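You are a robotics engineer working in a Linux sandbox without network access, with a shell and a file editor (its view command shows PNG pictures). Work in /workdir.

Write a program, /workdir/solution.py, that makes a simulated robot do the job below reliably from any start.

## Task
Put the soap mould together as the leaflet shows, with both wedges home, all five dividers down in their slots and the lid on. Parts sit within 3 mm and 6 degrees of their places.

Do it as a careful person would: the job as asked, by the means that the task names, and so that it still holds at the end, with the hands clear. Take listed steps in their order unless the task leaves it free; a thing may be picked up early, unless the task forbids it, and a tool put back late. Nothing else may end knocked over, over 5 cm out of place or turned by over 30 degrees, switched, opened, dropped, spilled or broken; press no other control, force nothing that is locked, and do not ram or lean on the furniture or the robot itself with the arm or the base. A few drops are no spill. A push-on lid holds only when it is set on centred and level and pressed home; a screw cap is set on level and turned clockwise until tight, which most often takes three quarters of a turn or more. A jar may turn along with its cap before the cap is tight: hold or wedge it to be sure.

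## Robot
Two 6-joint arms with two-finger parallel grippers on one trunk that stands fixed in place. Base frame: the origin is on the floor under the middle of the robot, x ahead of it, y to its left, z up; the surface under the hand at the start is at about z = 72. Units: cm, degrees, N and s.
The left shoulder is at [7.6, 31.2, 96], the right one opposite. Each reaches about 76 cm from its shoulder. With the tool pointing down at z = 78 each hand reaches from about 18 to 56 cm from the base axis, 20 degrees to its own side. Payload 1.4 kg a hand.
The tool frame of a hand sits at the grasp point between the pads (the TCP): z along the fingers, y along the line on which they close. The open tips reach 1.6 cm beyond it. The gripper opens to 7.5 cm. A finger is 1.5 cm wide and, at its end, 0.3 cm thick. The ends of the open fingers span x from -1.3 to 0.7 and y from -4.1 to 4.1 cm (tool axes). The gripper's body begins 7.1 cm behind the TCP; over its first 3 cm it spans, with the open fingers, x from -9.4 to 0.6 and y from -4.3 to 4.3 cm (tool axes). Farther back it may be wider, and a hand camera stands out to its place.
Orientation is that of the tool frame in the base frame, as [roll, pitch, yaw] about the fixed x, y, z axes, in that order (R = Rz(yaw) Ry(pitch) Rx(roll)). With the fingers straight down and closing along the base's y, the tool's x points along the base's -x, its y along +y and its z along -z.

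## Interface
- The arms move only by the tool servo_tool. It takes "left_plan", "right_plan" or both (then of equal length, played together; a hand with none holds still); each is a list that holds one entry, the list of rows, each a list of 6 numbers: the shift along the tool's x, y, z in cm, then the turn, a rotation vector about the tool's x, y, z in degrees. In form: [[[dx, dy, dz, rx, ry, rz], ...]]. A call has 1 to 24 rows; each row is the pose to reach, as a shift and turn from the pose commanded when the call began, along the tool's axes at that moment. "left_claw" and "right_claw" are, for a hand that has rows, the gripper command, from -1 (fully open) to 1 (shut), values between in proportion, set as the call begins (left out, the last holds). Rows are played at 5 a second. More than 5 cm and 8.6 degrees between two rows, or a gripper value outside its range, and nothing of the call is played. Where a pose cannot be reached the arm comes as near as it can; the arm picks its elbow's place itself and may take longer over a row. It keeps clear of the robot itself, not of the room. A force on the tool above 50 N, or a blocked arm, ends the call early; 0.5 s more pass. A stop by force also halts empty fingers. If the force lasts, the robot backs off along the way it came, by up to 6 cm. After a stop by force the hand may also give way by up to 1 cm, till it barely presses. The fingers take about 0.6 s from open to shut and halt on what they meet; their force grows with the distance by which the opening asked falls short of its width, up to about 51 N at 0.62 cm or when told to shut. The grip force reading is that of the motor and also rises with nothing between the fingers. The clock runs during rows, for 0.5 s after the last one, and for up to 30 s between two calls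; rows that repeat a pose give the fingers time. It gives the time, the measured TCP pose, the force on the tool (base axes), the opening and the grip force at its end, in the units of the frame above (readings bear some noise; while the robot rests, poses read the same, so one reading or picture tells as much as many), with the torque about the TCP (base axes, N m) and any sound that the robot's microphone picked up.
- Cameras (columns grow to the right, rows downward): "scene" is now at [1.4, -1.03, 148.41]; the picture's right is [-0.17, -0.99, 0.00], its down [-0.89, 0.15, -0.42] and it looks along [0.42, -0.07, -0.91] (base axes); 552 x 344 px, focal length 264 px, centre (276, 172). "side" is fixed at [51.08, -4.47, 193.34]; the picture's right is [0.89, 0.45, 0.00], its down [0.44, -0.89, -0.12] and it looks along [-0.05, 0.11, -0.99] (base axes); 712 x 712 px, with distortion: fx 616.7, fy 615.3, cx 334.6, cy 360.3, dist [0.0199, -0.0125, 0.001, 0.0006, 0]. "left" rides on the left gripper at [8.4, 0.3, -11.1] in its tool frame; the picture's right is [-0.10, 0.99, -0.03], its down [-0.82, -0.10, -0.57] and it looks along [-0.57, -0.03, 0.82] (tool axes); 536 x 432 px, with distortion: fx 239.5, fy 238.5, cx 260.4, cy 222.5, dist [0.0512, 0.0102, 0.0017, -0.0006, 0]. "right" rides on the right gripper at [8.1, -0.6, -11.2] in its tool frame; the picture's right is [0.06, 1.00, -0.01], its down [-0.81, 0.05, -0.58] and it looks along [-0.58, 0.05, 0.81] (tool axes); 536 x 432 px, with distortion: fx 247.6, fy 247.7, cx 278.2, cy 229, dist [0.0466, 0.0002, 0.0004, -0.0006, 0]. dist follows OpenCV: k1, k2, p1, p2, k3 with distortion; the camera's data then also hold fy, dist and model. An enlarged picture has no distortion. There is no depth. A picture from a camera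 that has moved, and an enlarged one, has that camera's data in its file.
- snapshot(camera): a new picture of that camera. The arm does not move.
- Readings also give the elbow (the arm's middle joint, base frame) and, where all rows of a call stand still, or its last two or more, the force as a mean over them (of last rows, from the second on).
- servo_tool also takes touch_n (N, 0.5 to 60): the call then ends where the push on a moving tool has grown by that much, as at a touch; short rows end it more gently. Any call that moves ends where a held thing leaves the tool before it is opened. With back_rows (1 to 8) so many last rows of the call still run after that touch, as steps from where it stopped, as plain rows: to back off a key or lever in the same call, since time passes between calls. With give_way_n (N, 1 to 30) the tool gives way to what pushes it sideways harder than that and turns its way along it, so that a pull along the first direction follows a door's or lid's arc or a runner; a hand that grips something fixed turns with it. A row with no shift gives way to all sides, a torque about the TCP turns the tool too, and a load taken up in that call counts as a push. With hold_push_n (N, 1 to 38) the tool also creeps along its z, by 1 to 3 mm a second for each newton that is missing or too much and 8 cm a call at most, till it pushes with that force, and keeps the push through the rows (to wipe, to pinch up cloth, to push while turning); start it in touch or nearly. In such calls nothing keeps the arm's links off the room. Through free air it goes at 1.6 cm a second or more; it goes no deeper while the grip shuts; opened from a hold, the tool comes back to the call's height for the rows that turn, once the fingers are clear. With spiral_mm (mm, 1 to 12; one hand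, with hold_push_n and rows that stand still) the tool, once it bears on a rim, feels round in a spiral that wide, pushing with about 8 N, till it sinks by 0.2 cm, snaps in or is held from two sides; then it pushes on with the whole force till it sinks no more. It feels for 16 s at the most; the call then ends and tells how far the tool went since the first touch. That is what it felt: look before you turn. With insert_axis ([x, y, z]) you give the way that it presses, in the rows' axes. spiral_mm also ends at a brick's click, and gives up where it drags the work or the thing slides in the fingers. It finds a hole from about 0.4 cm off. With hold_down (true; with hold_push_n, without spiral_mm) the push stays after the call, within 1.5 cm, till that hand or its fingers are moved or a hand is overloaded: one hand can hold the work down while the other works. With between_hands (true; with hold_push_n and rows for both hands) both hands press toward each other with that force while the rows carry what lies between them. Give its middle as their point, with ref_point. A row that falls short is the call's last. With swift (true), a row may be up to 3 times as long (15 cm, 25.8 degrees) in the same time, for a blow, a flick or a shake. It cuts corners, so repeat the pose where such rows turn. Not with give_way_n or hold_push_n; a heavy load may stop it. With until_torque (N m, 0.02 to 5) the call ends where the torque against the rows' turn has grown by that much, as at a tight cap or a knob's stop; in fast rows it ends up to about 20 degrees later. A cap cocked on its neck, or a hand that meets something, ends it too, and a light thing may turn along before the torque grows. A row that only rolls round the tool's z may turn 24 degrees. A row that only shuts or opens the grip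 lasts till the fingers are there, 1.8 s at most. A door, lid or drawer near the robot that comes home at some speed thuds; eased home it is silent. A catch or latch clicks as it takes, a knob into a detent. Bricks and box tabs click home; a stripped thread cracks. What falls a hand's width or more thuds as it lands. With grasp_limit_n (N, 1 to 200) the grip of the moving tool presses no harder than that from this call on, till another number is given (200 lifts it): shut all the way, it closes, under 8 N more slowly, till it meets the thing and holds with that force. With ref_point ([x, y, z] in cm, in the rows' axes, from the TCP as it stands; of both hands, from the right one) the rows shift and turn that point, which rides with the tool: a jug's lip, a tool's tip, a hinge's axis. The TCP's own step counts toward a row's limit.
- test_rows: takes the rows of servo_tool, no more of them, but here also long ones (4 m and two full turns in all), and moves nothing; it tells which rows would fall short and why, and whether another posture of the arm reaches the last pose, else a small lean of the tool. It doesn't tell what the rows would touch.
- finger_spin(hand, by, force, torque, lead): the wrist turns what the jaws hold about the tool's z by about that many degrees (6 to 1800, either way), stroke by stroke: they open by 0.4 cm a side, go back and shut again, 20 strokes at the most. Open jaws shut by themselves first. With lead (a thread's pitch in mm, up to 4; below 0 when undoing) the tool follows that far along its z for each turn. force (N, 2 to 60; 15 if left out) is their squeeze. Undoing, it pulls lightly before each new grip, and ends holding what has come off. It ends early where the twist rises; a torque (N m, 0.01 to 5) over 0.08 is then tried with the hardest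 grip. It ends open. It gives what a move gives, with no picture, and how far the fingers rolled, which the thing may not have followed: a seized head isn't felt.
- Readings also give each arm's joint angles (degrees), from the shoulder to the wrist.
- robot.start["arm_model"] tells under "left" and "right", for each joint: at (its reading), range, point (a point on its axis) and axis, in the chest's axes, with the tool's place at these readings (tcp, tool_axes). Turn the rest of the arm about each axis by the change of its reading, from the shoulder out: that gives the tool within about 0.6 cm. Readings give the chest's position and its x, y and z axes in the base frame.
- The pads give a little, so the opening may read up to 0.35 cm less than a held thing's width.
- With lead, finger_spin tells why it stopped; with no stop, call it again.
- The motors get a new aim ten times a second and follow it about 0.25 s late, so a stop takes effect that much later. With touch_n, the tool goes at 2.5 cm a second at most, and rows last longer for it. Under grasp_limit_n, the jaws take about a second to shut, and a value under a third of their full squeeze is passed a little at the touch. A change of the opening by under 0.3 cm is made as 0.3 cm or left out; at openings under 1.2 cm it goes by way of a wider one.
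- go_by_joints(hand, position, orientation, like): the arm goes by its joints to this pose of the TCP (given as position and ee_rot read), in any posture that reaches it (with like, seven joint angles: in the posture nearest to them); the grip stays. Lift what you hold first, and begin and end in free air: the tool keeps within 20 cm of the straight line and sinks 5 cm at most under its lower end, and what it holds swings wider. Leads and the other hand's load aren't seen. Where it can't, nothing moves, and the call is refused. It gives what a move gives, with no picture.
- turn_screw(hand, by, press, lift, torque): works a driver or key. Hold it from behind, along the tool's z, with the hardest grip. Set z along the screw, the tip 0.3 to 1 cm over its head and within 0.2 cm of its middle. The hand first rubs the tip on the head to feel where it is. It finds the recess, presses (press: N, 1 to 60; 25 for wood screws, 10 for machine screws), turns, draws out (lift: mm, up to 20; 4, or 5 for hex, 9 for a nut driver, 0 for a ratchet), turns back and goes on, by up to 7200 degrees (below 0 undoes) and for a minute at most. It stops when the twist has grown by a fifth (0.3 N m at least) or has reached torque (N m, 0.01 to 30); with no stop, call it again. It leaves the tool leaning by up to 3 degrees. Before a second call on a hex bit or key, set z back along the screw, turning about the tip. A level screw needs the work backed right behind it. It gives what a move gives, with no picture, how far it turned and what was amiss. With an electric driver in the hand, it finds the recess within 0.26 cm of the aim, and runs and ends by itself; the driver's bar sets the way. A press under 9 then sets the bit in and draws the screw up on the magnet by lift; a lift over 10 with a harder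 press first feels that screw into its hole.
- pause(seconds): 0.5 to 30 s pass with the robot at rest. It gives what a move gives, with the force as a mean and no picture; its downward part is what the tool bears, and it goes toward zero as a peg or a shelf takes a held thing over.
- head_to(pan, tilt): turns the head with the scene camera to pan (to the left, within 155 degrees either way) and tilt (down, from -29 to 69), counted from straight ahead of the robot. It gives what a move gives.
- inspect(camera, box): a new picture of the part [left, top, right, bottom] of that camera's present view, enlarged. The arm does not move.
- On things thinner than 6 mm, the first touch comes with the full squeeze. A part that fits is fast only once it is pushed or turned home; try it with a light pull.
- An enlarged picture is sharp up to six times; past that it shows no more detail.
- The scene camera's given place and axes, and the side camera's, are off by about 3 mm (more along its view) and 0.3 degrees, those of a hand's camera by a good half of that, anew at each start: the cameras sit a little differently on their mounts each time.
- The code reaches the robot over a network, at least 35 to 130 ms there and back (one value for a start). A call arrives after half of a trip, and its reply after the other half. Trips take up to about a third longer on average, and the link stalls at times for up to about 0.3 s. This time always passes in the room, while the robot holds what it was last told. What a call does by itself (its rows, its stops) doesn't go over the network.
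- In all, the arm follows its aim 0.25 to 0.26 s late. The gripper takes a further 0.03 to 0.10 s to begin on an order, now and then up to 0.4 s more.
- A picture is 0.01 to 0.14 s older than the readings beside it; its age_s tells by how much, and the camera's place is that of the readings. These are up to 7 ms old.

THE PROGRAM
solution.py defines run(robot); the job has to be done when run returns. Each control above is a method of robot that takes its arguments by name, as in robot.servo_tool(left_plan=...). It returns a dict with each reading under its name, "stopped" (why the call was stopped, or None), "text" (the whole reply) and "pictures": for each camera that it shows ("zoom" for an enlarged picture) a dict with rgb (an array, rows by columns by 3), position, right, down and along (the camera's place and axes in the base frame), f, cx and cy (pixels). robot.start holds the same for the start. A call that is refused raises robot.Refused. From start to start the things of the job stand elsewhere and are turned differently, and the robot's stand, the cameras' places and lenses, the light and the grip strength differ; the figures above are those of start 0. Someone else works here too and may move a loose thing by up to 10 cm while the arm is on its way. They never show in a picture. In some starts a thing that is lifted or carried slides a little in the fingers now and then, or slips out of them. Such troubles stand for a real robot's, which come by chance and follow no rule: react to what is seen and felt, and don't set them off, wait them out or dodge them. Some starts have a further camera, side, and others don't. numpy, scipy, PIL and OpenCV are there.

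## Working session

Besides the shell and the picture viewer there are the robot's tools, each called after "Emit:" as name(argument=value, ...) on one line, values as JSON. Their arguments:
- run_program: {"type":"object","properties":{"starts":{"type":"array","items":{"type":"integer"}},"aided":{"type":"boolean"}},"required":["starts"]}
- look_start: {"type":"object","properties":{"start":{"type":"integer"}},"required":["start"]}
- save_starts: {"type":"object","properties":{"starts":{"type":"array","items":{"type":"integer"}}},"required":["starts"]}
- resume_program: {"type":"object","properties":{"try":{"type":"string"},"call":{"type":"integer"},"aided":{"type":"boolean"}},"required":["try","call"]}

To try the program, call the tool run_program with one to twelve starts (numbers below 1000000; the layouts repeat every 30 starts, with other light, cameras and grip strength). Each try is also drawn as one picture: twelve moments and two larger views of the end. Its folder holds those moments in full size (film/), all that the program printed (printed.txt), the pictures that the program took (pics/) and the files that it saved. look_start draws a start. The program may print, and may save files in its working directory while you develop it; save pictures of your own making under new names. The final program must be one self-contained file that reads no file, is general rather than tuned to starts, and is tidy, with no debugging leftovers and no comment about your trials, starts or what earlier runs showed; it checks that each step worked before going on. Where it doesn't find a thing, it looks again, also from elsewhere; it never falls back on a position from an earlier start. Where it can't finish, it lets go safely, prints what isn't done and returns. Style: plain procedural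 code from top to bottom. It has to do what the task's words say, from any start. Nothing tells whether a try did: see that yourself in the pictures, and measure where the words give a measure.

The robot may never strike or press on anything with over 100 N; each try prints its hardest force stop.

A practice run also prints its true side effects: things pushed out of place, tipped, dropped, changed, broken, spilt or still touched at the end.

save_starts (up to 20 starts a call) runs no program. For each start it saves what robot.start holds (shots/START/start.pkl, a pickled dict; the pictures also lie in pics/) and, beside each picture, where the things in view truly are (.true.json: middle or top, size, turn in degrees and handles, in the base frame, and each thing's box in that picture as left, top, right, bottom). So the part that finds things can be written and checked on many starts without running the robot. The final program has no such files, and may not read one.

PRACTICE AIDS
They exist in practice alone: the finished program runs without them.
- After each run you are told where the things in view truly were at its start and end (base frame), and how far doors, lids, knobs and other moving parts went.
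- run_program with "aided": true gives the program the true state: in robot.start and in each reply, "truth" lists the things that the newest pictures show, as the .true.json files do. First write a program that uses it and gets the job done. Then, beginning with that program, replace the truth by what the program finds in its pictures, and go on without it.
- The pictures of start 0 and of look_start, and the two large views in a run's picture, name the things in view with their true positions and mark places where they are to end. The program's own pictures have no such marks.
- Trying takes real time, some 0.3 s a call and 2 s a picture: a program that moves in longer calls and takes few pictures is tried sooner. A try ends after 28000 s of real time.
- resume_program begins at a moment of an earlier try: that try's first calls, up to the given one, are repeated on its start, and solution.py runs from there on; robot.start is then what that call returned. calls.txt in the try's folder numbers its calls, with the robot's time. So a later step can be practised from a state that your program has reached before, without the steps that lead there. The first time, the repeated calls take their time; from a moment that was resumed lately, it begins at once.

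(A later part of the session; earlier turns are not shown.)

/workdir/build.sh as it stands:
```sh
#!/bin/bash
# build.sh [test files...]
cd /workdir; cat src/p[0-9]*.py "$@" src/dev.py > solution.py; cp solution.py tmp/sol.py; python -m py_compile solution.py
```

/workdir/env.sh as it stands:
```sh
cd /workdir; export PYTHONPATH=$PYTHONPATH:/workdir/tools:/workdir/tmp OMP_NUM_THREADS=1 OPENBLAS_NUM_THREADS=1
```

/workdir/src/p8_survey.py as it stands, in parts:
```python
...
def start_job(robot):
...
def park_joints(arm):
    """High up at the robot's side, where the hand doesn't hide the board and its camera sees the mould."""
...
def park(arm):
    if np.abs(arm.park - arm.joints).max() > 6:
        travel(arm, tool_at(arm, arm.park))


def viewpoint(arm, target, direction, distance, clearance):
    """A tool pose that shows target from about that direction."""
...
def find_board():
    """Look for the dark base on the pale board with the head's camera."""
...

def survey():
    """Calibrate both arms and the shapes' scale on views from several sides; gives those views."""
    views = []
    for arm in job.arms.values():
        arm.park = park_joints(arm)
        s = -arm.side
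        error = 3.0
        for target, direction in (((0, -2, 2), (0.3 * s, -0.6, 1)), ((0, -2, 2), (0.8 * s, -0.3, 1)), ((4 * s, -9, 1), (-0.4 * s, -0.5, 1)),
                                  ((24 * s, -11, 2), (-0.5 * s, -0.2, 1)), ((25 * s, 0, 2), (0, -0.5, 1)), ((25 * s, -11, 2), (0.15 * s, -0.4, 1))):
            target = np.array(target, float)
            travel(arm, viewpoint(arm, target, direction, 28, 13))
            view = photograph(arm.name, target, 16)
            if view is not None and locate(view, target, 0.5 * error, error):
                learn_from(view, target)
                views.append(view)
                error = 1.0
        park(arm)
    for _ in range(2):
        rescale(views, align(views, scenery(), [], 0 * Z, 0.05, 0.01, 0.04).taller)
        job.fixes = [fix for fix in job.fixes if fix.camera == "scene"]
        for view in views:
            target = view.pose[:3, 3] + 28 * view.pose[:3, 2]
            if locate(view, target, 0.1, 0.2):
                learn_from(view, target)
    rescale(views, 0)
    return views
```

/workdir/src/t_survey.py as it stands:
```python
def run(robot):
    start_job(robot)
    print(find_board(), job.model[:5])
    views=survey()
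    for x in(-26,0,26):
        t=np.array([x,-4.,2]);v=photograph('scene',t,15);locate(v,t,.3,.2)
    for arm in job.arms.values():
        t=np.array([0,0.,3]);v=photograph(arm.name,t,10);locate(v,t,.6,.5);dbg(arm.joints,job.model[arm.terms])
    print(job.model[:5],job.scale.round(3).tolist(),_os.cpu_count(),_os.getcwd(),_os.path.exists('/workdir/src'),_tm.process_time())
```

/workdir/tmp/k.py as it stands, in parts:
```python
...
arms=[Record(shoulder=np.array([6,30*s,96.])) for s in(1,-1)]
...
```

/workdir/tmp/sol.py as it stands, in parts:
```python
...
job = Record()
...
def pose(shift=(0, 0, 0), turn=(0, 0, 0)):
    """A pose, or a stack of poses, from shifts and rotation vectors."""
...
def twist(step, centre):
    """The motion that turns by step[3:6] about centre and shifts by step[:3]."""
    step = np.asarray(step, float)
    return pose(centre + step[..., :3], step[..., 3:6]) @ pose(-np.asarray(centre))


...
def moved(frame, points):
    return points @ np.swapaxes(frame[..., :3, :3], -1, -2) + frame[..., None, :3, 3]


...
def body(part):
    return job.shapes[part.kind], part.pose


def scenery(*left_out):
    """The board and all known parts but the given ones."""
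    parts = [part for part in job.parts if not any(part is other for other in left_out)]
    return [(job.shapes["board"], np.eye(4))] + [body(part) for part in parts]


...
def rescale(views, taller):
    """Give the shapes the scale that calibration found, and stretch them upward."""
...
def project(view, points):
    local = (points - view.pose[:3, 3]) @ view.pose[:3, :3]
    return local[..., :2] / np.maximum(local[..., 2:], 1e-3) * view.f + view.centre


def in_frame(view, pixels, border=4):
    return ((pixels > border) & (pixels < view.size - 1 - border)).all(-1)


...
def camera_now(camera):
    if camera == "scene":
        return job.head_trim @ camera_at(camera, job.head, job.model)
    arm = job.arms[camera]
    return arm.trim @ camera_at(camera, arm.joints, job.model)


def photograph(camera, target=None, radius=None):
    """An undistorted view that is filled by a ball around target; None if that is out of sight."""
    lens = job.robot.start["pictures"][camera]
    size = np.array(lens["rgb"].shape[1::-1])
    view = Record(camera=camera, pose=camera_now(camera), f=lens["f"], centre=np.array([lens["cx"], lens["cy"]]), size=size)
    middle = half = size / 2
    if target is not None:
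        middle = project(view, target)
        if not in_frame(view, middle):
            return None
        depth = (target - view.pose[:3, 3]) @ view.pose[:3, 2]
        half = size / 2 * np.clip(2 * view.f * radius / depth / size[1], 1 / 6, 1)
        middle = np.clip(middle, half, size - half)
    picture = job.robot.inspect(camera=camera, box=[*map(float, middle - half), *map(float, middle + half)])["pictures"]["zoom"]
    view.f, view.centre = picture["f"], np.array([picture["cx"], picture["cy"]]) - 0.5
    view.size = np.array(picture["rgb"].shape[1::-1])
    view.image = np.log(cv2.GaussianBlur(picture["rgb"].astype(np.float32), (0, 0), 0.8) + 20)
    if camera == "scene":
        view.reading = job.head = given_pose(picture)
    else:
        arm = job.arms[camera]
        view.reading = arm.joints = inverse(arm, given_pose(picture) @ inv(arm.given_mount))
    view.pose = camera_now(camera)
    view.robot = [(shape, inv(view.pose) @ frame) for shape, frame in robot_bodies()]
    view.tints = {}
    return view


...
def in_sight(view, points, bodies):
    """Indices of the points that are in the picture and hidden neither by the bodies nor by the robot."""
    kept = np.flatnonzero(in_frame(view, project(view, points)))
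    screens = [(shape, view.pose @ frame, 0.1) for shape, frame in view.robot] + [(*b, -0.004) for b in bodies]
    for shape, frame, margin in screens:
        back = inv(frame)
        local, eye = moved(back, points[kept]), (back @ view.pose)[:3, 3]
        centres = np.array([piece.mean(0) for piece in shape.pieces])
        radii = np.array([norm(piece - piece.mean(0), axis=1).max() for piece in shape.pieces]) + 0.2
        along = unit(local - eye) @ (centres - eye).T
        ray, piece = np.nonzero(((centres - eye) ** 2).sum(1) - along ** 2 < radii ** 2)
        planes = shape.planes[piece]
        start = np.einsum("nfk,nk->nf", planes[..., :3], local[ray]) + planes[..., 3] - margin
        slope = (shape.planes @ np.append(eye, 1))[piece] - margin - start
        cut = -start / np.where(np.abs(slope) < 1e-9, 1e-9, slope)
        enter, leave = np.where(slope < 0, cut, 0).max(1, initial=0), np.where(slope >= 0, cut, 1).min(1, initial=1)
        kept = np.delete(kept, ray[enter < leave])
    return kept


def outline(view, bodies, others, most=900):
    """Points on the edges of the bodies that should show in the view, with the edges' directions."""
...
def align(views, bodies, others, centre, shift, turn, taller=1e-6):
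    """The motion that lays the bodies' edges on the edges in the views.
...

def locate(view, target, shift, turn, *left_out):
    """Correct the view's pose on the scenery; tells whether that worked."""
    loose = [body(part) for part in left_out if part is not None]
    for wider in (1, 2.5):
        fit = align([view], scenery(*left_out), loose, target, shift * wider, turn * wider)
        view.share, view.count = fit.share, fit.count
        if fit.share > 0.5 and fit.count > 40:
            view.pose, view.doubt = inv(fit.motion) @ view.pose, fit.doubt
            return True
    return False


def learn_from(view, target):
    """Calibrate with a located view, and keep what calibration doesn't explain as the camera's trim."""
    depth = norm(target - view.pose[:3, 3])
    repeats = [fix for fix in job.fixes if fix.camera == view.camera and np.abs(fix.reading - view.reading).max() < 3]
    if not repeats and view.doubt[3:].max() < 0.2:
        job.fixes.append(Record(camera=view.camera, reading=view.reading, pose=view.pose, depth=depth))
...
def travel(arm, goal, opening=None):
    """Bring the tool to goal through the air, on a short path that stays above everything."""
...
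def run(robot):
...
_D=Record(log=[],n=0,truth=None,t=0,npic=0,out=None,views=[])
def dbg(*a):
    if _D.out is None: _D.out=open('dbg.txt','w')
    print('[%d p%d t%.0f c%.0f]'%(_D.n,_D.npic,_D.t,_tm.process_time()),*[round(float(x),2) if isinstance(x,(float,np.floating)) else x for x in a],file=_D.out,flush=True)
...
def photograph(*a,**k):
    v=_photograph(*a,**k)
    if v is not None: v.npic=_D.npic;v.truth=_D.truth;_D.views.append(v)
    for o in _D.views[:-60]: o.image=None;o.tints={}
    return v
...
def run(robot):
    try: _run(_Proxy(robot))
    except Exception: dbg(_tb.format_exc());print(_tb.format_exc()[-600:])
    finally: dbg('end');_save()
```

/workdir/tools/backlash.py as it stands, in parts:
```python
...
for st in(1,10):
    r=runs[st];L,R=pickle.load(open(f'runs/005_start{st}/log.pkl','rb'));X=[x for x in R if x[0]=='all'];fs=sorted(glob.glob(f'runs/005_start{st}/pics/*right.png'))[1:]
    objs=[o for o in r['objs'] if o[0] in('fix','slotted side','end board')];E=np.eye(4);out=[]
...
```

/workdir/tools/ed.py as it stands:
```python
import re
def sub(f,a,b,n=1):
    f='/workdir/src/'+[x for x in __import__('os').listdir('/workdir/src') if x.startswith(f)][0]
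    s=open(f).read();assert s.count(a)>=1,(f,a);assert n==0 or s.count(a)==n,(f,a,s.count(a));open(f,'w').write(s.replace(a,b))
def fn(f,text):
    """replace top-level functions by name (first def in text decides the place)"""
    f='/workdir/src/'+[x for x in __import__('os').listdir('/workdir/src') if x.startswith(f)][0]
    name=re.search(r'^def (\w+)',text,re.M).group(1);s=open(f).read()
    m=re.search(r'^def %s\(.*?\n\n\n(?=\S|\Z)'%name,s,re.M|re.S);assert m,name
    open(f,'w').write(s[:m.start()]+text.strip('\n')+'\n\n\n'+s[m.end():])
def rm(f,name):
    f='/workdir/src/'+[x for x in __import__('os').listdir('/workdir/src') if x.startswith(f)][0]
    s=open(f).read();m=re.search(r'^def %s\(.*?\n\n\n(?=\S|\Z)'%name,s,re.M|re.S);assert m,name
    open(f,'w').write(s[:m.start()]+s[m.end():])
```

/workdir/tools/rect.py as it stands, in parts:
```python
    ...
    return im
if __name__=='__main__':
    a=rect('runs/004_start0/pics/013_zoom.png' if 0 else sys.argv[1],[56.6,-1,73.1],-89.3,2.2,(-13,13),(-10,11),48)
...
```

Emit:
run_program(starts=[4,6], aided=true)

```text
start 4: the program ran to its end; ended at 52 s after 37 calls; force stops 0; side effects: none; picture: runs/007_start4/film.png
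truly, at the start (base frame, cm): slotted side middle [63.5, 5.9, 71.6], turned 78.0 degrees; slotted side middle [57.7, 7.1, 71.6], turned 78.0 degrees; end board middle [48.8, 15.7, 71.0], turned 78.0 degrees; end board middle [47.6, 10.4, 71.0], turned 78.0 degrees; divider middle [36.8, -36.1, 71.0], turned 74.0 degrees; divider middle [35.3, -38.8, 71.0], turned 78.0 degrees; divider middle [33.6, -41.4, 71.0], turned 78.0 degrees; divider middle [32.2, -45.3, 71.0], turned 91.0 degrees; divider middle [32.2, -49.4, 71.0], turned 70.0 degrees; wedge middle [40.8, -16.5, 69.2], turned -41.0 degrees; wedge middle [52.3, 4.5, 69.2], turned 165.0 degrees; mould lid middle [54.0, -44.0, 70.5], turned -175.0 degrees; mould board middle [47.4, -18.7, 69.5], turned -102.0 degrees; mould base middle [53.2, -20.0, 70.8], turned -102.0 degrees; cotton bud box middle [65.5, 30.7, 72.2], turned 80.0 degrees
truly, at the end (base frame, cm): slotted side middle [63.5, 5.9, 71.6], turned 78.0 degrees; slotted side middle [57.7, 7.1, 71.6], turned 78.0 degrees; end board middle [48.8, 15.7, 71.0], turned 78.0 degrees; end board middle [47.6, 10.4, 71.0], turned 78.0 degrees; divider middle [36.8, -36.1, 71.0], turned 74.0 degrees; divider middle [35.3, -38.8, 71.0], turned 78.0 degrees; divider middle [33.6, -41.4, 71.0], turned 78.0 degrees; divider middle [32.2, -45.3, 71.0], turned 91.0 degrees; divider middle [32.2, -49.4, 71.0], turned 70.0 degrees; wedge middle [40.8, -16.5, 69.2], turned -41.0 degrees; wedge middle [52.3, 4.5, 69.2], turned 165.0 degrees; mould lid middle [54.0, -44.0, 70.5], turned -175.0 degrees
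True [  51.25  -18.8    71.84 -102.05    0.  ]
[  51.25  -18.8    71.84 -102.05    0.  ] [1.0, 1.0, 1.0] 2 /workdir/runs/007_start4 True 4.203590028

start 6: the program ran to its end; ended at 49 s after 36 calls; force stops 0; side effects: none; picture: runs/007_start6/film.png
truly, at the start (base frame, cm): slotted side middle [68.4, 6.0, 80.9], turned 76.0 degrees; slotted side middle [62.9, 7.4, 80.9], turned 76.0 degrees; end board middle [54.8, 15.6, 80.3], turned 76.0 degrees; end board middle [52.7, 7.9, 80.3], turned 62.0 degrees; divider middle [41.5, -29.0, 80.3], turned 78.0 degrees; divider middle [41.7, -34.0, 80.3], turned 67.0 degrees; divider middle [42.1, -38.1, 80.3], turned 63.0 degrees; divider middle [38.1, -40.8, 80.3], turned 89.0 degrees; divider middle [36.2, -48.5, 80.3], turned 84.0 degrees; wedge middle [49.2, -5.8, 78.3], turned -108.0 degrees; wedge middle [55.4, -2.5, 78.8], turned -142.0 degrees; mould lid middle [53.6, -49.1, 79.7], turned -139.0 degrees; mould board middle [52.7, -16.7, 78.6], turned -104.0 degrees; mould base middle [58.1, -18.0, 80.0], turned -104.0 degrees
truly, at the end (base frame, cm): slotted side middle [68.4, 6.0, 80.9], turned 76.0 degrees; slotted side middle [62.9, 7.4, 80.9], turned 76.0 degrees; end board middle [54.8, 15.6, 80.3], turned 76.0 degrees; end board middle [52.7, 7.9, 80.3], turned 62.0 degrees; divider middle [41.5, -29.0, 80.3], turned 78.0 degrees; divider middle [41.7, -34.0, 80.3], turned 67.0 degrees; divider middle [42.1, -38.1, 80.3], turned 63.0 degrees; divider middle [38.1, -40.8, 80.3], turned 89.0 degrees; divider middle [36.2, -48.5, 80.3], turned 84.0 degrees; wedge middle [49.2, -5.8, 78.3], turned -108.0 degrees; wedge middle [55.4, -2.5, 78.8], turned -142.0 degrees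; mould lid middle [53.6, -49.1, 79.7], turned -139.0 degrees; toothpaste tube middle [21.9, -63.7, 84.0], turned -156.0 degrees; mould board middle [52.7, -16.7, 78.6], turned -104.0 degrees; mould base middle [58.1, -18.0, 80.0], turned -104.0 degrees
True [  59.4   -17.56   75.23 -103.55    0.  ]
[  59.4   -17.56   75.23 -103.55    0.  ] [1.0, 1.0, 1.0] 2 /workdir/runs/007_start6 True 4.240951099
```

```bash
. /workdir/env.sh; cat runs/007_start4/dbg.txt runs/007_start6/dbg.txt; ls runs/007_start4/pics | grep png | tr '\n' ' '
cat > tools/dv.py <<'E'
"""offline helpers: load a run's log and views"""
import glob,pickle,sys,time
from sol import *
import sol
sol._D.out=sys.stdout
def load(run):
    if not run.startswith('/'): run='/workdir/runs/'+run.replace('_','_start') if 'start' not in run else '/workdir/runs/'+run
    L=pickle.load(open(run+'/log.pkl','rb'));vars(job).update(vars(L.job))
    L.files=sorted(glob.glob(run+'/pics/*_zoom.png'),key=lambda f:int(f.split('/')[-1].split('_')[0]));L.run=run
    return L
def view(L,n):
    v=[v for v in L.views if v.npic==n][0];v.rgb=cv2.imread(L.files[n-1-len(L.views)])[...,::-1].copy()
    v.image=np.log(cv2.GaussianBlur(v.rgb.astype(np.float32),(0,0),.8)+20);v.tints={};return v
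def overlay(v,parts=None,z=2,robot=False):
    im=cv2.resize((255*(v.rgb/255.)**.8).astype(np.uint8),None,fx=z,fy=z,interpolation=cv2.INTER_CUBIC)
    parts=getattr(v,'parts',[]) if parts is None else parts
    B=[(job.shapes['board'],np.eye(4))]+[(job.shapes[k],p) for k,p in parts]
    for i,b in enumerate(B):
        for p in project(v,outline(v,[b],B,9999)[0]): cv2.circle(im,tuple(np.rint(((p+.5)*z-.5)*16).astype(int).tolist()),10,(0,255,0) if i==0 else(0,120,255),-1,cv2.LINE_AA,4)
    if robot:
        for s,f in v.robot:
            P=project(v,moved(v.pose@f,s.rim))
            for p in P[in_frame(v,P)]: cv2.circle(im,tuple(np.rint(((p+.5)*z-.5)*16).astype(int).tolist()),10,(255,0,255),-1,cv2.LINE_AA,4)
    cv2.putText(im,'%d %s %.2f'%(v.npic,v.camera,getattr(v,'share',0)),(4,18),0,.6,(255,255,0),2)
    return im
def sheet(ims,cols,out='/workdir/tmp/a.png'):
    H=max(i.shape[0] for i in ims);W=max(i.shape[1] for i in ims);M=np.zeros((-(-len(ims)//cols)*H,cols*W,3),np.uint8)
    for k,i in enumerate(ims): M[k//cols*H:k//cols*H+i.shape[0],k%cols*W:k%cols*W+i.shape[1]]=i
    cv2.imwrite(out,M[...,::-1])
if __name__=='__main__':
    L=load(sys.argv[1]);z=float(sys.argv[2]);ns=sys.argv[3:]
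    sheet([overlay(view(L,int(n.strip('r'))),z=z) if n[-1]!='r' else cv2.resize(view(L,int(n[:-1])).rgb,None,fx=z,fy=z) for n in ns],min(len(ns),int(3.1/z)))
E
python tools/dv.py 007_4 1 1 2 3 4 15 18
```

```text
[5 p2 t8 c1]   locate scene 2 True 0.77 900 [ 0.01 -0.01  0.04  0.1  -0.08  0.02]
[8 p3 t15 c2]   locate left 3 False 0.0 0 [-0.  0.  0.  0. -0.  0.]
[10 p4 t18 c2]   locate left 4 False 0.0 0 [ 0.  0.  0. -0.  0.  0.]
[12 p5 t20 c2]   locate left 5 False 0.0 0 [ 0.  0.  0. -0.  0.  0.]
[14 p6 t23 c2]   locate left 6 False 0.0 0 [-0. -0. -0. -0.  0. -0.]
[16 p7 t25 c2]   locate left 7 False 0.0 0 [ 0.  0.  0.  0. -0.  0.]
[18 p8 t29 c3]   locate left 8 False 0.0 0 [ 0.  0.  0.  0. -0.  0.]
[21 p9 t34 c3]   locate right 9 False 0.0 0 [-0. -0.  0.  0.  0. -0.]
[23 p10 t37 c3]   locate right 10 False 0.0 0 [ 0.  0.  0. -0. -0.  0.]
[25 p11 t40 c3]   locate right 11 False 0.0 0 [-0.  0.  0. -0. -0. -0.]
[27 p12 t43 c3]   locate right 12 False 0.0 0 [ 0. -0.  0. -0.  0.  0.]
[29 p13 t45 c4]   locate right 13 False 0.0 0 [0. 0. 0. 0. 0. 0.]
[31 p14 t47 c4]   locate right 14 False 0.0 0 [ 0. -0. -0. -0. -0.  0.]
[33 p15 t52 c4]   locate scene 15 True 0.73 900 [-0.01 -0.    0.01 -0.11 -0.19 -0.09]
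[34 p16 t52 c4]   locate scene 16 True 0.81 900 [-0.01 -0.06  0.1  -0.05 -0.03 -0.05]
[35 p17 t52 c4]   locate scene 17 True 0.7 900 [-0.02 -0.09  0.14  0.03 -0.11 -0.09]
[36 p18 t52 c4]   locate left 18 False 0.0 0 [ 0. -0.  0. -0.  0. -0.]
[36 p18 t52 c4] [ -0.36 -11.07  90.17  62.26 -45.16  12.98] [0. 0. 0. 0. 0. 0. 0. 0. 0. 0. 0. 0. 0. 0. 0. 0. 0. 0.]
[37 p19 t52 c4]   locate right 19 False 0.0 0 [-0.  0.  0.  0.  0.  0.]
[37 p19 t52 c4] [-28.71 -16.95  89.46  74.41  31.01 -92.9 ] [0. 0. 0. 0. 0. 0. 0. 0. 0. 0. 0. 0. 0. 0. 0. 0. 0. 0.]
[37 p19 t52 c4] end
[5 p2 t8 c1]   locate scene 2 True 0.73 900 [-0.    0.03 -0.16 -0.45 -0.19  0.04]
[7 p3 t13 c2]   locate left 3 False 0.0 0 [-0.  0. -0. -0.  0.  0.]
[9 p4 t15 c2]   locate left 4 False 0.0 0 [ 0.  0.  0. -0.  0.  0.]
[11 p5 t18 c2]   locate left 5 False 0.0 0 [ 0.  0. -0. -0. -0. -0.]
[13 p6 t20 c2]   locate left 6 False 0.0 0 [ 0.  0.  0. -0.  0.  0.]
[15 p7 t23 c2]   locate left 7 False 0.0 0 [-0.  0. -0.  0.  0. -0.]
[17 p8 t25 c3]   locate left 8 False 0.0 0 [ 0.  0.  0. -0. -0. -0.]
[20 p9 t33 c3]   locate right 9 False 0.0 0 [-0.  0. -0.  0. -0.  0.]
[22 p10 t36 c3]   locate right 10 False 0.0 0 [ 0. -0.  0. -0.  0. -0.]
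[24 p11 t39 c3]   locate right 11 False 0.0 0 [ 0.  0.  0. -0.  0.  0.]
[26 p12 t42 c3]   locate right 12 False 0.0 0 [-0.  0.  0.  0.  0.  0.]
[28 p13 t44 c4]   locate right 13 False 0.0 0 [ 0. -0.  0.  0. -0. -0.]
[30 p14 t46 c4]   locate right 14 False 0.0 0 [ 0. -0. -0.  0.  0. -0.]
[32 p15 t49 c4]   locate scene 15 True 0.59 900 [-0.04  0.    0.02  0.2   0.38  0.09]
[33 p16 t49 c4]   locate scene 16 True 0.67 900 [-0.01 -0.02 -0.03  0.26 -0.02 -0.02]
[34 p17 t49 c4]   locate scene 17 True 0.7 900 [ 0.01 -0.03 -0.01 -0.02 -0.13 -0.11]
[35 p18 t49 c4]   locate left 18 False 0.0 0 [-0. -0. -0.  0.  0.  0.]
[35 p18 t49 c4] [-11.68   9.15  63.83  64.06 -35.56  46.42] [0. 0. 0. 0. 0. 0. 0. 0. 0. 0. 0. 0. 0. 0. 0. 0. 0. 0.]
[36 p19 t49 c4]   locate right 19 False 0.0 0 [-0.  0. -0.  0.  0. -0.]
[36 p19 t49 c4] [-41.45 -14.65  91.48  75.04  50.29  51.78] [0. 0. 0. 0. 0. 0. 0. 0. 0. 0. 0. 0. 0. 0. 0. 0. 0. 0.]
[36 p19 t49 c4] end
000_left.png 000_right.png 000_scene.png 000_side.png 005_zoom.png 006_zoom.png 010_zoom.png 013_zoom.png 015_zoom.png 018_zoom.png 020_zoom.png 023_zoom.png 027_zoom.png 029_zoom.png 032_zoom.png 034_zoom.png 037_zoom.png 039_zoom.png 042_zoom.png 043_zoom.png 044_zoom.png 045_zoom.png 046_zoom.png 
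```

View /workdir/tmp/a.png

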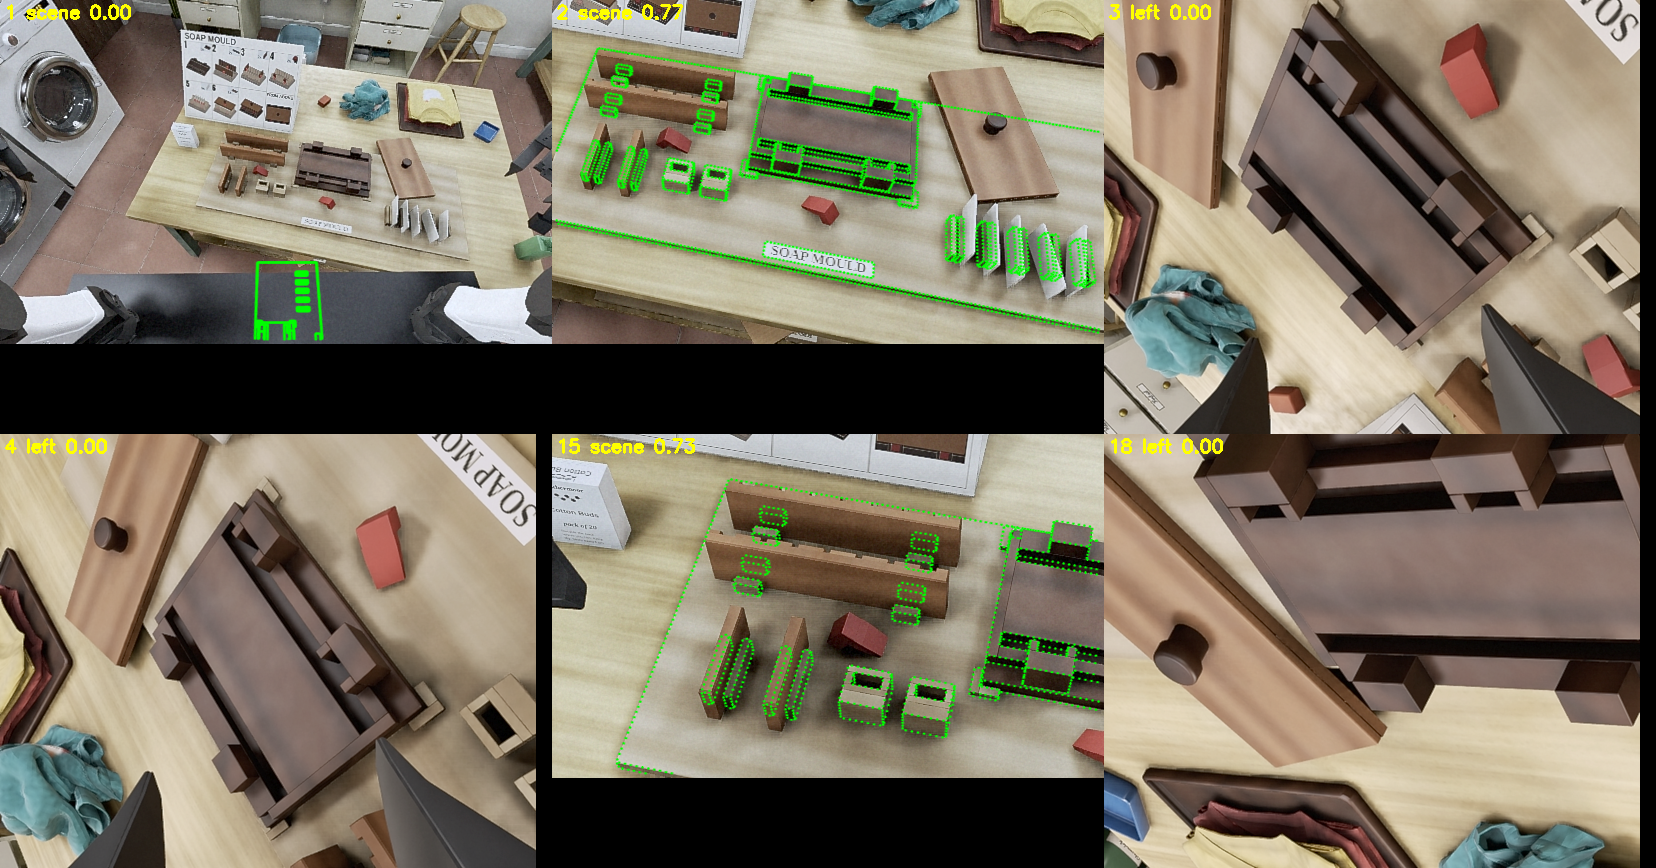

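```bash
. /workdir/env.sh; python - <<'E'
from ed import *
sub('p5','''        ray, piece = np.nonzero(((centres - eye) ** 2).sum(1) - along ** 2 < radii ** 2)
''','''        at_eye = shape.planes @ np.append(eye, 1) - margin
        ray, piece = np.nonzero((((centres - eye) ** 2).sum(1) - along ** 2 < radii ** 2) & (at_eye.max(1) > 1.5))
''')
sub('p5','slope = (shape.planes @ np.append(eye, 1))[piece] - margin - start','slope = at_eye[piece] - start')
fn('p5','''
def locate(view, target, shift, turn, *left_out):
    """Correct the view's pose on the scenery; tells whether that worked."""
    loose = [body(part) for part in left_out if part is not None]
    expected, best = view.pose, None
    for attempt in range(12 if shift > 1 else 3):
        view.pose = twist(min(attempt, 1) * np.repeat([shift, turn], 3) * job.rng.normal(size=6), target) @ expected
        fit = align([view], scenery(*left_out), loose, target, shift, turn)
        if best is None or fit.share > best.share:
            best, found = fit, inv(fit.motion) @ view.pose
        if best.share > 0.65:
            break
    view.share, view.count, view.doubt = best.share, best.count, best.doubt
    good = best.share > 0.5 and best.count > 40
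    view.pose = found if good else expected
    return good
''')
sub('p8','0.5 * error, error','0.7 * error, error')
E
./build.sh src/t_survey.py
```

```text
(no output)
```

Emit:
run_program(starts=[4,6], aided=true)

```text
start 4: the program ran to its end; ended at 56 s after 37 calls; force stops 0; side effects: none; picture: runs/008_start4/film.png
truly, at the start (base frame, cm): slotted side middle [63.5, 5.9, 71.6], turned 78.0 degrees; slotted side middle [57.7, 7.1, 71.6], turned 78.0 degrees; end board middle [48.8, 15.7, 71.0], turned 78.0 degrees; end board middle [47.6, 10.4, 71.0], turned 78.0 degrees; divider middle [36.8, -36.1, 71.0], turned 74.0 degrees; divider middle [35.3, -38.8, 71.0], turned 78.0 degrees; divider middle [33.6, -41.4, 71.0], turned 78.0 degrees; divider middle [32.2, -45.3, 71.0], turned 91.0 degrees; divider middle [32.2, -49.4, 71.0], turned 70.0 degrees; wedge middle [40.8, -16.5, 69.2], turned -41.0 degrees; wedge middle [52.3, 4.5, 69.2], turned 165.0 degrees; mould lid middle [54.0, -44.0, 70.5], turned -175.0 degrees; mould board middle [47.4, -18.7, 69.5], turned -102.0 degrees; mould base middle [53.2, -20.0, 70.8], turned -102.0 degrees; cotton bud box middle [65.5, 30.7, 72.2], turned 80.0 degrees
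truly, at the end (base frame, cm): slotted side middle [63.5, 5.9, 71.6], turned 78.0 degrees; slotted side middle [57.7, 7.1, 71.6], turned 78.0 degrees; end board middle [48.8, 15.7, 71.0], turned 78.0 degrees; end board middle [47.6, 10.4, 71.0], turned 78.0 degrees; divider middle [36.8, -36.1, 71.0], turned 74.0 degrees; divider middle [35.3, -38.8, 71.0], turned 78.0 degrees; divider middle [33.6, -41.4, 71.0], turned 78.0 degrees; divider middle [32.2, -45.3, 71.0], turned 91.0 degrees; divider middle [32.2, -49.4, 71.0], turned 70.0 degrees; wedge middle [40.8, -16.5, 69.2], turned -41.0 degrees; wedge middle [52.3, 4.5, 69.2], turned 165.0 degrees; mould lid middle [54.0, -44.0, 70.5], turned -175.0 degrees; mould board middle [47.4, -18.7, 69.5], turned -102.0 degrees; mould base middle [53.2, -20.0, 70.8], turned -102.0 degrees
True [  51.25  -18.76   71.85 -102.05    0.  ]
[  52.88  -19.95   68.85 -102.82    0.  ] [1.038, 1.038, 0.99] 2 /workdir/runs/008_start4 True 8.224497935

start 6: the program ran to its end; ended at 60 s after 37 calls; force stops 0; side effects: none; picture: runs/008_start6/film.png
truly, at the start (base frame, cm): slotted side middle [68.4, 6.0, 80.9], turned 76.0 degrees; slotted side middle [62.9, 7.4, 80.9], turned 76.0 degrees; end board middle [54.8, 15.6, 80.3], turned 76.0 degrees; end board middle [52.7, 7.9, 80.3], turned 62.0 degrees; divider middle [41.5, -29.0, 80.3], turned 78.0 degrees; divider middle [41.7, -34.0, 80.3], turned 67.0 degrees; divider middle [42.1, -38.1, 80.3], turned 63.0 degrees; divider middle [38.1, -40.8, 80.3], turned 89.0 degrees; divider middle [36.2, -48.5, 80.3], turned 84.0 degrees; wedge middle [49.2, -5.8, 78.3], turned -108.0 degrees; wedge middle [55.4, -2.5, 78.8], turned -142.0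 degrees; mould lid middle [53.6, -49.1, 79.7], turned -139.0 degrees; mould board middle [52.7, -16.7, 78.6], turned -104.0 degrees; mould base middle [58.1, -18.0, 80.0], turned -104.0 degrees
truly, at the end (base frame, cm): slotted side middle [68.4, 6.0, 80.9], turned 76.0 degrees; slotted side middle [62.9, 7.4, 80.9], turned 76.0 degrees; end board middle [54.8, 15.6, 80.3], turned 76.0 degrees; end board middle [52.7, 7.9, 80.3], turned 62.0 degrees; divider middle [41.5, -29.0, 80.3], turned 78.0 degrees; divider middle [41.7, -34.0, 80.3], turned 67.0 degrees; divider middle [42.1, -38.1, 80.3], turned 63.0 degrees; divider middle [38.1, -40.8, 80.3], turned 89.0 degrees; divider middle [36.2, -48.5, 80.3], turned 84.0 degrees; wedge middle [49.2, -5.8, 78.3], turned -108.0 degrees; wedge middle [55.4, -2.5, 78.8], turned -142.0 degrees; mould lid middle [53.6, -49.1, 79.7], turned -139.0 degrees; mould board middle [52.7, -16.7, 78.6], turned -104.0 degrees; mould base middle [58.1, -18.0, 80.0], turned -104.0 degrees
True [  59.41  -17.58   75.25 -103.56    0.  ]
[  58.52  -17.62   77.07 -103.68    0.  ] [0.98, 0.98, 1.041] 2 /workdir/runs/008_start6 True 9.226139958
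```

```bash
. /workdir/env.sh; cat runs/008_start4/dbg.txt runs/008_start6/dbg.txt
```

```text
[5 p2 t8 c1]   locate scene 2 True 0.76 900 [ 0.   -0.01  0.07  0.11 -0.04 -0.01]
[8 p3 t15 c2]   locate left 3 True 0.76 900 [-0.42 -1.91  2.75  0.38 -0.96 -0.87]
[10 p4 t18 c2]   locate left 4 True 0.75 900 [ 0.23 -0.2  -0.95  0.2  -0.15  0.11]
[12 p5 t21 c2]   locate left 5 True 0.71 900 [ 0.23  0.79 -1.43  0.08 -0.21  0.14]
[14 p6 t23 c3]   locate left 6 False 0.42 688 [ 0. -0.  0. -0.  0. -0.]
[16 p7 t26 c3]   locate left 7 False 0.43 529 [-0.  0.  0.  0.  0. -0.]
[18 p8 t28 c3]   locate left 8 True 0.63 900 [ 0.98  1.06 -0.77 -0.03 -0.27  0.1 ]
[21 p9 t34 c4]   locate right 9 True 0.82 900 [-0.6   0.96 -0.57 -3.56  1.9  -4.51]
[23 p10 t37 c4]   locate right 10 True 0.72 900 [-1.14  0.65 -0.62 -0.19  0.01  0.18]
[25 p11 t40 c4]   locate right 11 True 0.71 876 [ 0.14  0.68 -1.36  0.25  0.78  0.26]
[27 p12 t44 c5]   locate right 12 True 0.57 557 [-0.25  0.64 -1.19  0.11  0.45  0.17]
[29 p13 t46 c5]   locate right 13 True 0.7 423 [-0.71  0.72 -0.92  0.35  0.21 -0.41]
[31 p14 t49 c5]   locate right 14 True 0.64 883 [-1.1   1.06 -0.82  0.63  0.1  -0.18]
[32 p14 t52 c6]   locate left 3 True 0.78 900 [-0.01 -0.01 -0.13  0.12 -0.02 -0.02]
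[32 p14 t52 c6]   locate left 4 True 0.75 900 [-0.01  0.   -0.11 -0.04 -0.04 -0.01]
[32 p14 t52 c6]   locate left 5 True 0.77 900 [ 0.02  0.01 -0.09 -0.03  0.14  0.01]
[32 p14 t52 c6]   locate left 8 True 0.68 900 [ 0.02 -0.02 -0.05  0.13  0.1  -0.  ]
[32 p14 t52 c6]   locate right 9 True 0.85 900 [ 0.02  0.   -0.13  0.14  0.16  0.04]
[32 p14 t52 c6]   locate right 10 True 0.76 900 [ 0.01 -0.01 -0.1   0.15  0.14  0.01]
[32 p14 t52 c6]   locate right 11 True 0.74 891 [-0.02  0.02 -0.11 -0.08 -0.15 -0.06]
[32 p14 t52 c6]   locate right 12 True 0.57 576 [-0.03  0.   -0.04 -0.04 -0.16 -0.03]
[32 p14 t52 c7]   locate right 13 True 0.7 441 [-0.02 -0.01 -0.03  0.04 -0.1  -0.01]
[32 p14 t52 c7]   locate right 14 True 0.74 890 [-0.01  0.   -0.04 -0.02 -0.12 -0.01]
[32 p14 t52 c7]   locate left 3 True 0.78 900 [-0.01 -0.   -0.04  0.04 -0.02 -0.01]
[32 p14 t52 c7]   locate left 4 True 0.74 900 [-0.   -0.   -0.03 -0.01 -0.01  0.  ]
[32 p14 t52 c7]   locate left 5 True 0.77 900 [ 0.01  0.   -0.02 -0.    0.04  0.01]
[32 p14 t52 c7]   locate left 8 True 0.7 900 [ 0.01 -0.01 -0.01  0.07  0.04  0.01]
[32 p14 t52 c7]   locate right 9 True 0.86 900 [ 0.01  0.   -0.04  0.05  0.07  0.02]
[32 p14 t52 c7]   locate right 10 True 0.75 900 [-0.   -0.   -0.03  0.03  0.03  0.02]
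[32 p14 t52 c8]   locate right 11 True 0.74 888 [-0.01  0.01 -0.03 -0.02 -0.06 -0.02]
[32 p14 t52 c8]   locate right 12 True 0.57 582 [ 0.   -0.   -0.02  0.01 -0.   -0.  ]
[32 p14 t52 c8]   locate right 13 True 0.7 442 [-0.01 -0.   -0.01  0.04 -0.05  0.01]
[32 p14 t52 c8]   locate right 14 True 0.74 891 [-0.    0.   -0.01  0.   -0.04 -0.  ]
[33 p15 t52 c8]   locate scene 15 True 0.72 900 [ 0.02  0.04 -0.09  0.03 -0.05 -0.38]
[34 p16 t52 c8]   locate scene 16 True 0.81 900 [ 0.02 -0.14 -0.04  0.05 -0.1  -0.38]
[35 p17 t52 c8]   locate scene 17 True 0.7 900 [ 0.03 -0.26  0.01  0.1  -0.34 -0.37]
[36 p18 t52 c8]   locate left 18 True 0.77 665 [ 0.26 -1.32  0.52 -0.75 -0.46 -0.78]
[36 p18 t52 c8] [ -0.33 -11.09  90.34  61.77 -45.13  12.91] [ 1.1  -2.1   2.3  -0.79 -1.88  1.74  0.01  0.   -0.02 -0.01 -0.   -0.    0.05 -0.   -0.03 -0.03  0.08 -0.  ]
[37 p19 t52 c8]   locate right 19 True 0.89 733 [ 0.08 -0.73 -0.06 -0.79  0.27 -0.  ]
[37 p19 t52 c8] [-30.64  -2.3   81.4   74.69  30.75 -67.35] [-1.12  0.75 -1.42  2.41  1.96  4.62 -0.01 -0.   -0.01 -0.01  0.01 -0.    0.03  0.05  0.06 -0.08 -0.04 -0.06]
[37 p19 t52 c8] end
[5 p2 t8 c1]   locate scene 2 True 0.68 900 [ 0.01  0.03 -0.16 -0.43 -0.19  0.03]
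[7 p3 t14 c2]   locate left 3 True 0.67 843 [-1.36  0.03 -2.8   1.87  1.81 -4.67]
[9 p4 t16 c2]   locate left 4 True 0.7 894 [ 0.1  -0.23  0.48 -0.24 -0.26 -0.07]
[11 p5 t19 c2]   locate left 5 True 0.59 900 [ 0.49 -0.71 -0.05 -0.14  0.02 -0.11]
[13 p6 t21 c3]   locate left 6 True 0.57 831 [ 0.04 -0.48  1.15 -0.01  0.27  0.1 ]
[15 p7 t23 c3]   locate left 7 False 0.5 606 [-0.  0.  0.  0.  0. -0.]
[17 p8 t25 c3]   locate left 8 True 0.6 734 [-0.47 -0.19  0.95  0.31 -0.05 -0.14]
[20 p9 t33 c4]   locate right 9 True 0.75 900 [-0.77 -0.53  0.48 -0.85  1.54 -1.1 ]
[22 p10 t37 c4]   locate right 10 True 0.64 900 [ 0.69 -0.41  0.61 -0.51 -0.23 -0.21]
[24 p11 t42 c5]   locate right 11 True 0.63 900 [-0.22 -0.49  0.59 -0.27 -0.53 -0.2 ]
[26 p12 t44 c5]   locate right 12 True 0.64 645 [-0.1  -0.43  0.65  0.43  0.03  0.2 ]
[28 p13 t48 c5]   locate right 13 True 0.8 616 [ 0.18 -0.63  0.61 -0.19 -0.14  0.22]
[30 p14 t50 c6]   locate right 14 True 0.73 854 [ 0.45 -0.6   0.34  0.07 -0.05  0.11]
[32 p14 t56 c6]   locate left 3 True 0.73 858 [ 0.01 -0.02  0.15 -0.05  0.    0.  ]
[32 p14 t56 c6]   locate left 4 True 0.79 892 [ 0.   -0.01  0.17 -0.17  0.06  0.02]
[32 p14 t56 c6]   locate left 5 True 0.68 900 [-0.01 -0.02  0.15 -0.14 -0.16 -0.02]
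[32 p14 t56 c7]   locate left 6 True 0.57 828 [-0.03  0.06  0.09 -0.26 -0.12 -0.  ]
[32 p14 t56 c7]   locate left 8 True 0.61 732 [-0.    0.01  0.07 -0.1  -0.06  0.02]
[32 p14 t56 c7]   locate right 9 True 0.82 900 [-0.04 -0.02  0.19 -0.13 -0.23 -0.09]
[32 p14 t56 c7]   locate right 10 True 0.69 900 [-0.01 -0.01  0.11  0.08 -0.12 -0.03]
[32 p14 t56 c7]   locate right 11 True 0.7 900 [ 0.01 -0.01  0.12  0.    0.02  0.02]
[32 p14 t56 c7]   locate right 12 True 0.64 655 [ 0.01  0.01  0.11 -0.08  0.06  0.03]
[32 p14 t56 c7]   locate right 13 True 0.82 620 [ 0.01  0.    0.09 -0.04  0.05 -0.02]
[32 p14 t56 c7]   locate right 14 True 0.77 855 [ 0.    0.01  0.1  -0.07  0.05 -0.  ]
[32 p14 t56 c8]   locate left 3 True 0.75 859 [ 0.   -0.01  0.04 -0.02  0.01  0.01]
[32 p14 t56 c8]   locate left 4 True 0.8 889 [-0.   -0.    0.05 -0.04  0.04  0.  ]
[32 p14 t56 c8]   locate left 5 True 0.67 900 [-0.01 -0.01  0.04 -0.03 -0.05 -0.04]
[32 p14 t56 c8]   locate left 6 True 0.57 830 [ 0.    0.01  0.02 -0.04  0.02 -0.  ]
[32 p14 t56 c8]   locate left 8 True 0.61 733 [ 0.01  0.02  0.03 -0.17  0.02 -0.01]
[32 p14 t56 c8]   locate right 9 True 0.83 900 [-0.01 -0.01  0.05 -0.03 -0.1  -0.03]
[32 p14 t56 c8]   locate right 10 True 0.73 900 [-0.   -0.    0.03  0.01 -0.06 -0.  ]
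[32 p14 t56 c9]   locate right 11 True 0.7 900 [ 0.   -0.    0.04 -0.02  0.01  0.01]
[32 p14 t56 c9]   locate right 12 True 0.64 647 [-0.    0.    0.02 -0.03 -0.03 -0.  ]
[32 p14 t56 c9]   locate right 13 True 0.82 611 [ 0.    0.    0.02 -0.03  0.03 -0.  ]
[32 p14 t56 c9]   locate right 14 True 0.76 860 [ 0.    0.    0.03 -0.02  0.03  0.01]
[33 p15 t56 c9]   locate scene 15 True 0.69 900 [0.08 0.08 0.29 0.07 0.16 0.05]
[34 p16 t56 c9]   locate scene 16 True 0.77 900 [ 0.09  0.1   0.25  0.41 -0.07 -0.07]
[35 p17 t56 c9]   locate scene 17 True 0.71 900 [ 0.1   0.11  0.23  0.32 -0.03 -0.02]
[36 p18 t56 c9]   locate left 18 True 0.9 612 [-0.02 -0.47  0.3   1.3   0.54 -0.57]
[36 p18 t56 c9] [ -4.9  -20.23  88.11  62.7  -38.03  10.81] [ 0.79  1.42 -0.57  0.48 -1.31  5.63 -0.   -0.01  0.   -0.    0.   -0.01  0.03 -0.01 -0.05 -0.1   0.06  0.02]
[37 p19 t56 c9]   locate right 19 True 0.89 619 [-0.03  0.13  0.47 -0.14  0.28 -0.14]
[37 p19 t56 c9] [-31.29   3.61  70.51  78.56  45.07  59.86] [-0.13  0.16  0.28  0.04  0.96  1.48 -0.    0.   -0.   -0.01 -0.    0.    0.01  0.03 -0.03 -0.01  0.1   0.07]
[37 p19 t56 c9] end
```

```bash
. /workdir/env.sh; python - <<'E'
from ed import *
fn('p8','''
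def survey():
    """Calibrate both arms and the shapes' scale on views from several sides; gives those views."""
    views = []
    for arm in job.arms.values():
        s = -arm.side
        wishes = (((0, -2, 2), (0.3 * s, -0.6, 1)), ((0, -2, 2), (0.8 * s, -0.3, 1)), ((4 * s, -9, 1), (-0.4 * s, -0.5, 1)),
                  ((21 * s, -9, 2), (-0.5 * s, -0.2, 1)), ((23 * s, 0, 2), (0, -0.5, 1)), ((23 * s, -10, 2), (0.25 * s, -0.3, 1)))
        error = 3.0
        for target, direction in np.array(wishes, float):
            travel(arm, viewpoint(arm, target, direction, 28, 13))
            view = photograph(arm.name, target, 17)
            if view is not None and locate(view, target, 0.7 * error, error):
                learn_from(view, target)
                views.append(view)
                error = 1.0
                fit = align([view], scenery(), [], target, 0.5, 0.5, 0.04 if abs(target[0]) < 10 and len(views) < 3 else 1e-6)
                rescale(views, fit.taller)
        arm.park = park_joints(arm)
        park(arm)
    of_mould = [view for view in views if abs(view.target[0]) < 10]
    rescale(views, np.median([0] + [align([v], scenery(), [], v.target, 0.5, 0.5, 0.02).taller for v in of_mould]))
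    views += [photograph("scene", np.array([x, -4.0, 2]), 16) for x in (0, -24, 24)]
    views += [photograph(name, -4 * Y, 20) for name in job.arms]
    views = [view for view in views if view is not None and locate(view, view.target, 0.7, 0.7)]
    job.fixes = []
    for view in views:
        learn_from(view, view.target)
    rescale(views, 0)
    job.head_trim = np.eye(4)
    return views
''')
sub('p5','''    view = Record(camera=camera, pose=camera_now(camera), f=lens["f"], centre=np.array([lens["cx"], lens["cy"]]), size=size)
''','''    view = Record(camera=camera, target=target, pose=camera_now(camera), size=size,
                  f=lens["f"], centre=np.array([lens["cx"], lens["cy"]]))
''')
sub('p5','best.share > 0.5 and','best.share > 0.42 and')
E
cat > src/t_survey.py <<'E'
def run(robot):
    start_job(robot)
    dbg(find_board(), job.model[:5])
    job.sv=[v.npic for v in survey()]
    dbg(job.model[:5],job.scale.round(3).tolist())
E
./build.sh src/t_survey.py
```

```text
(no output)
```

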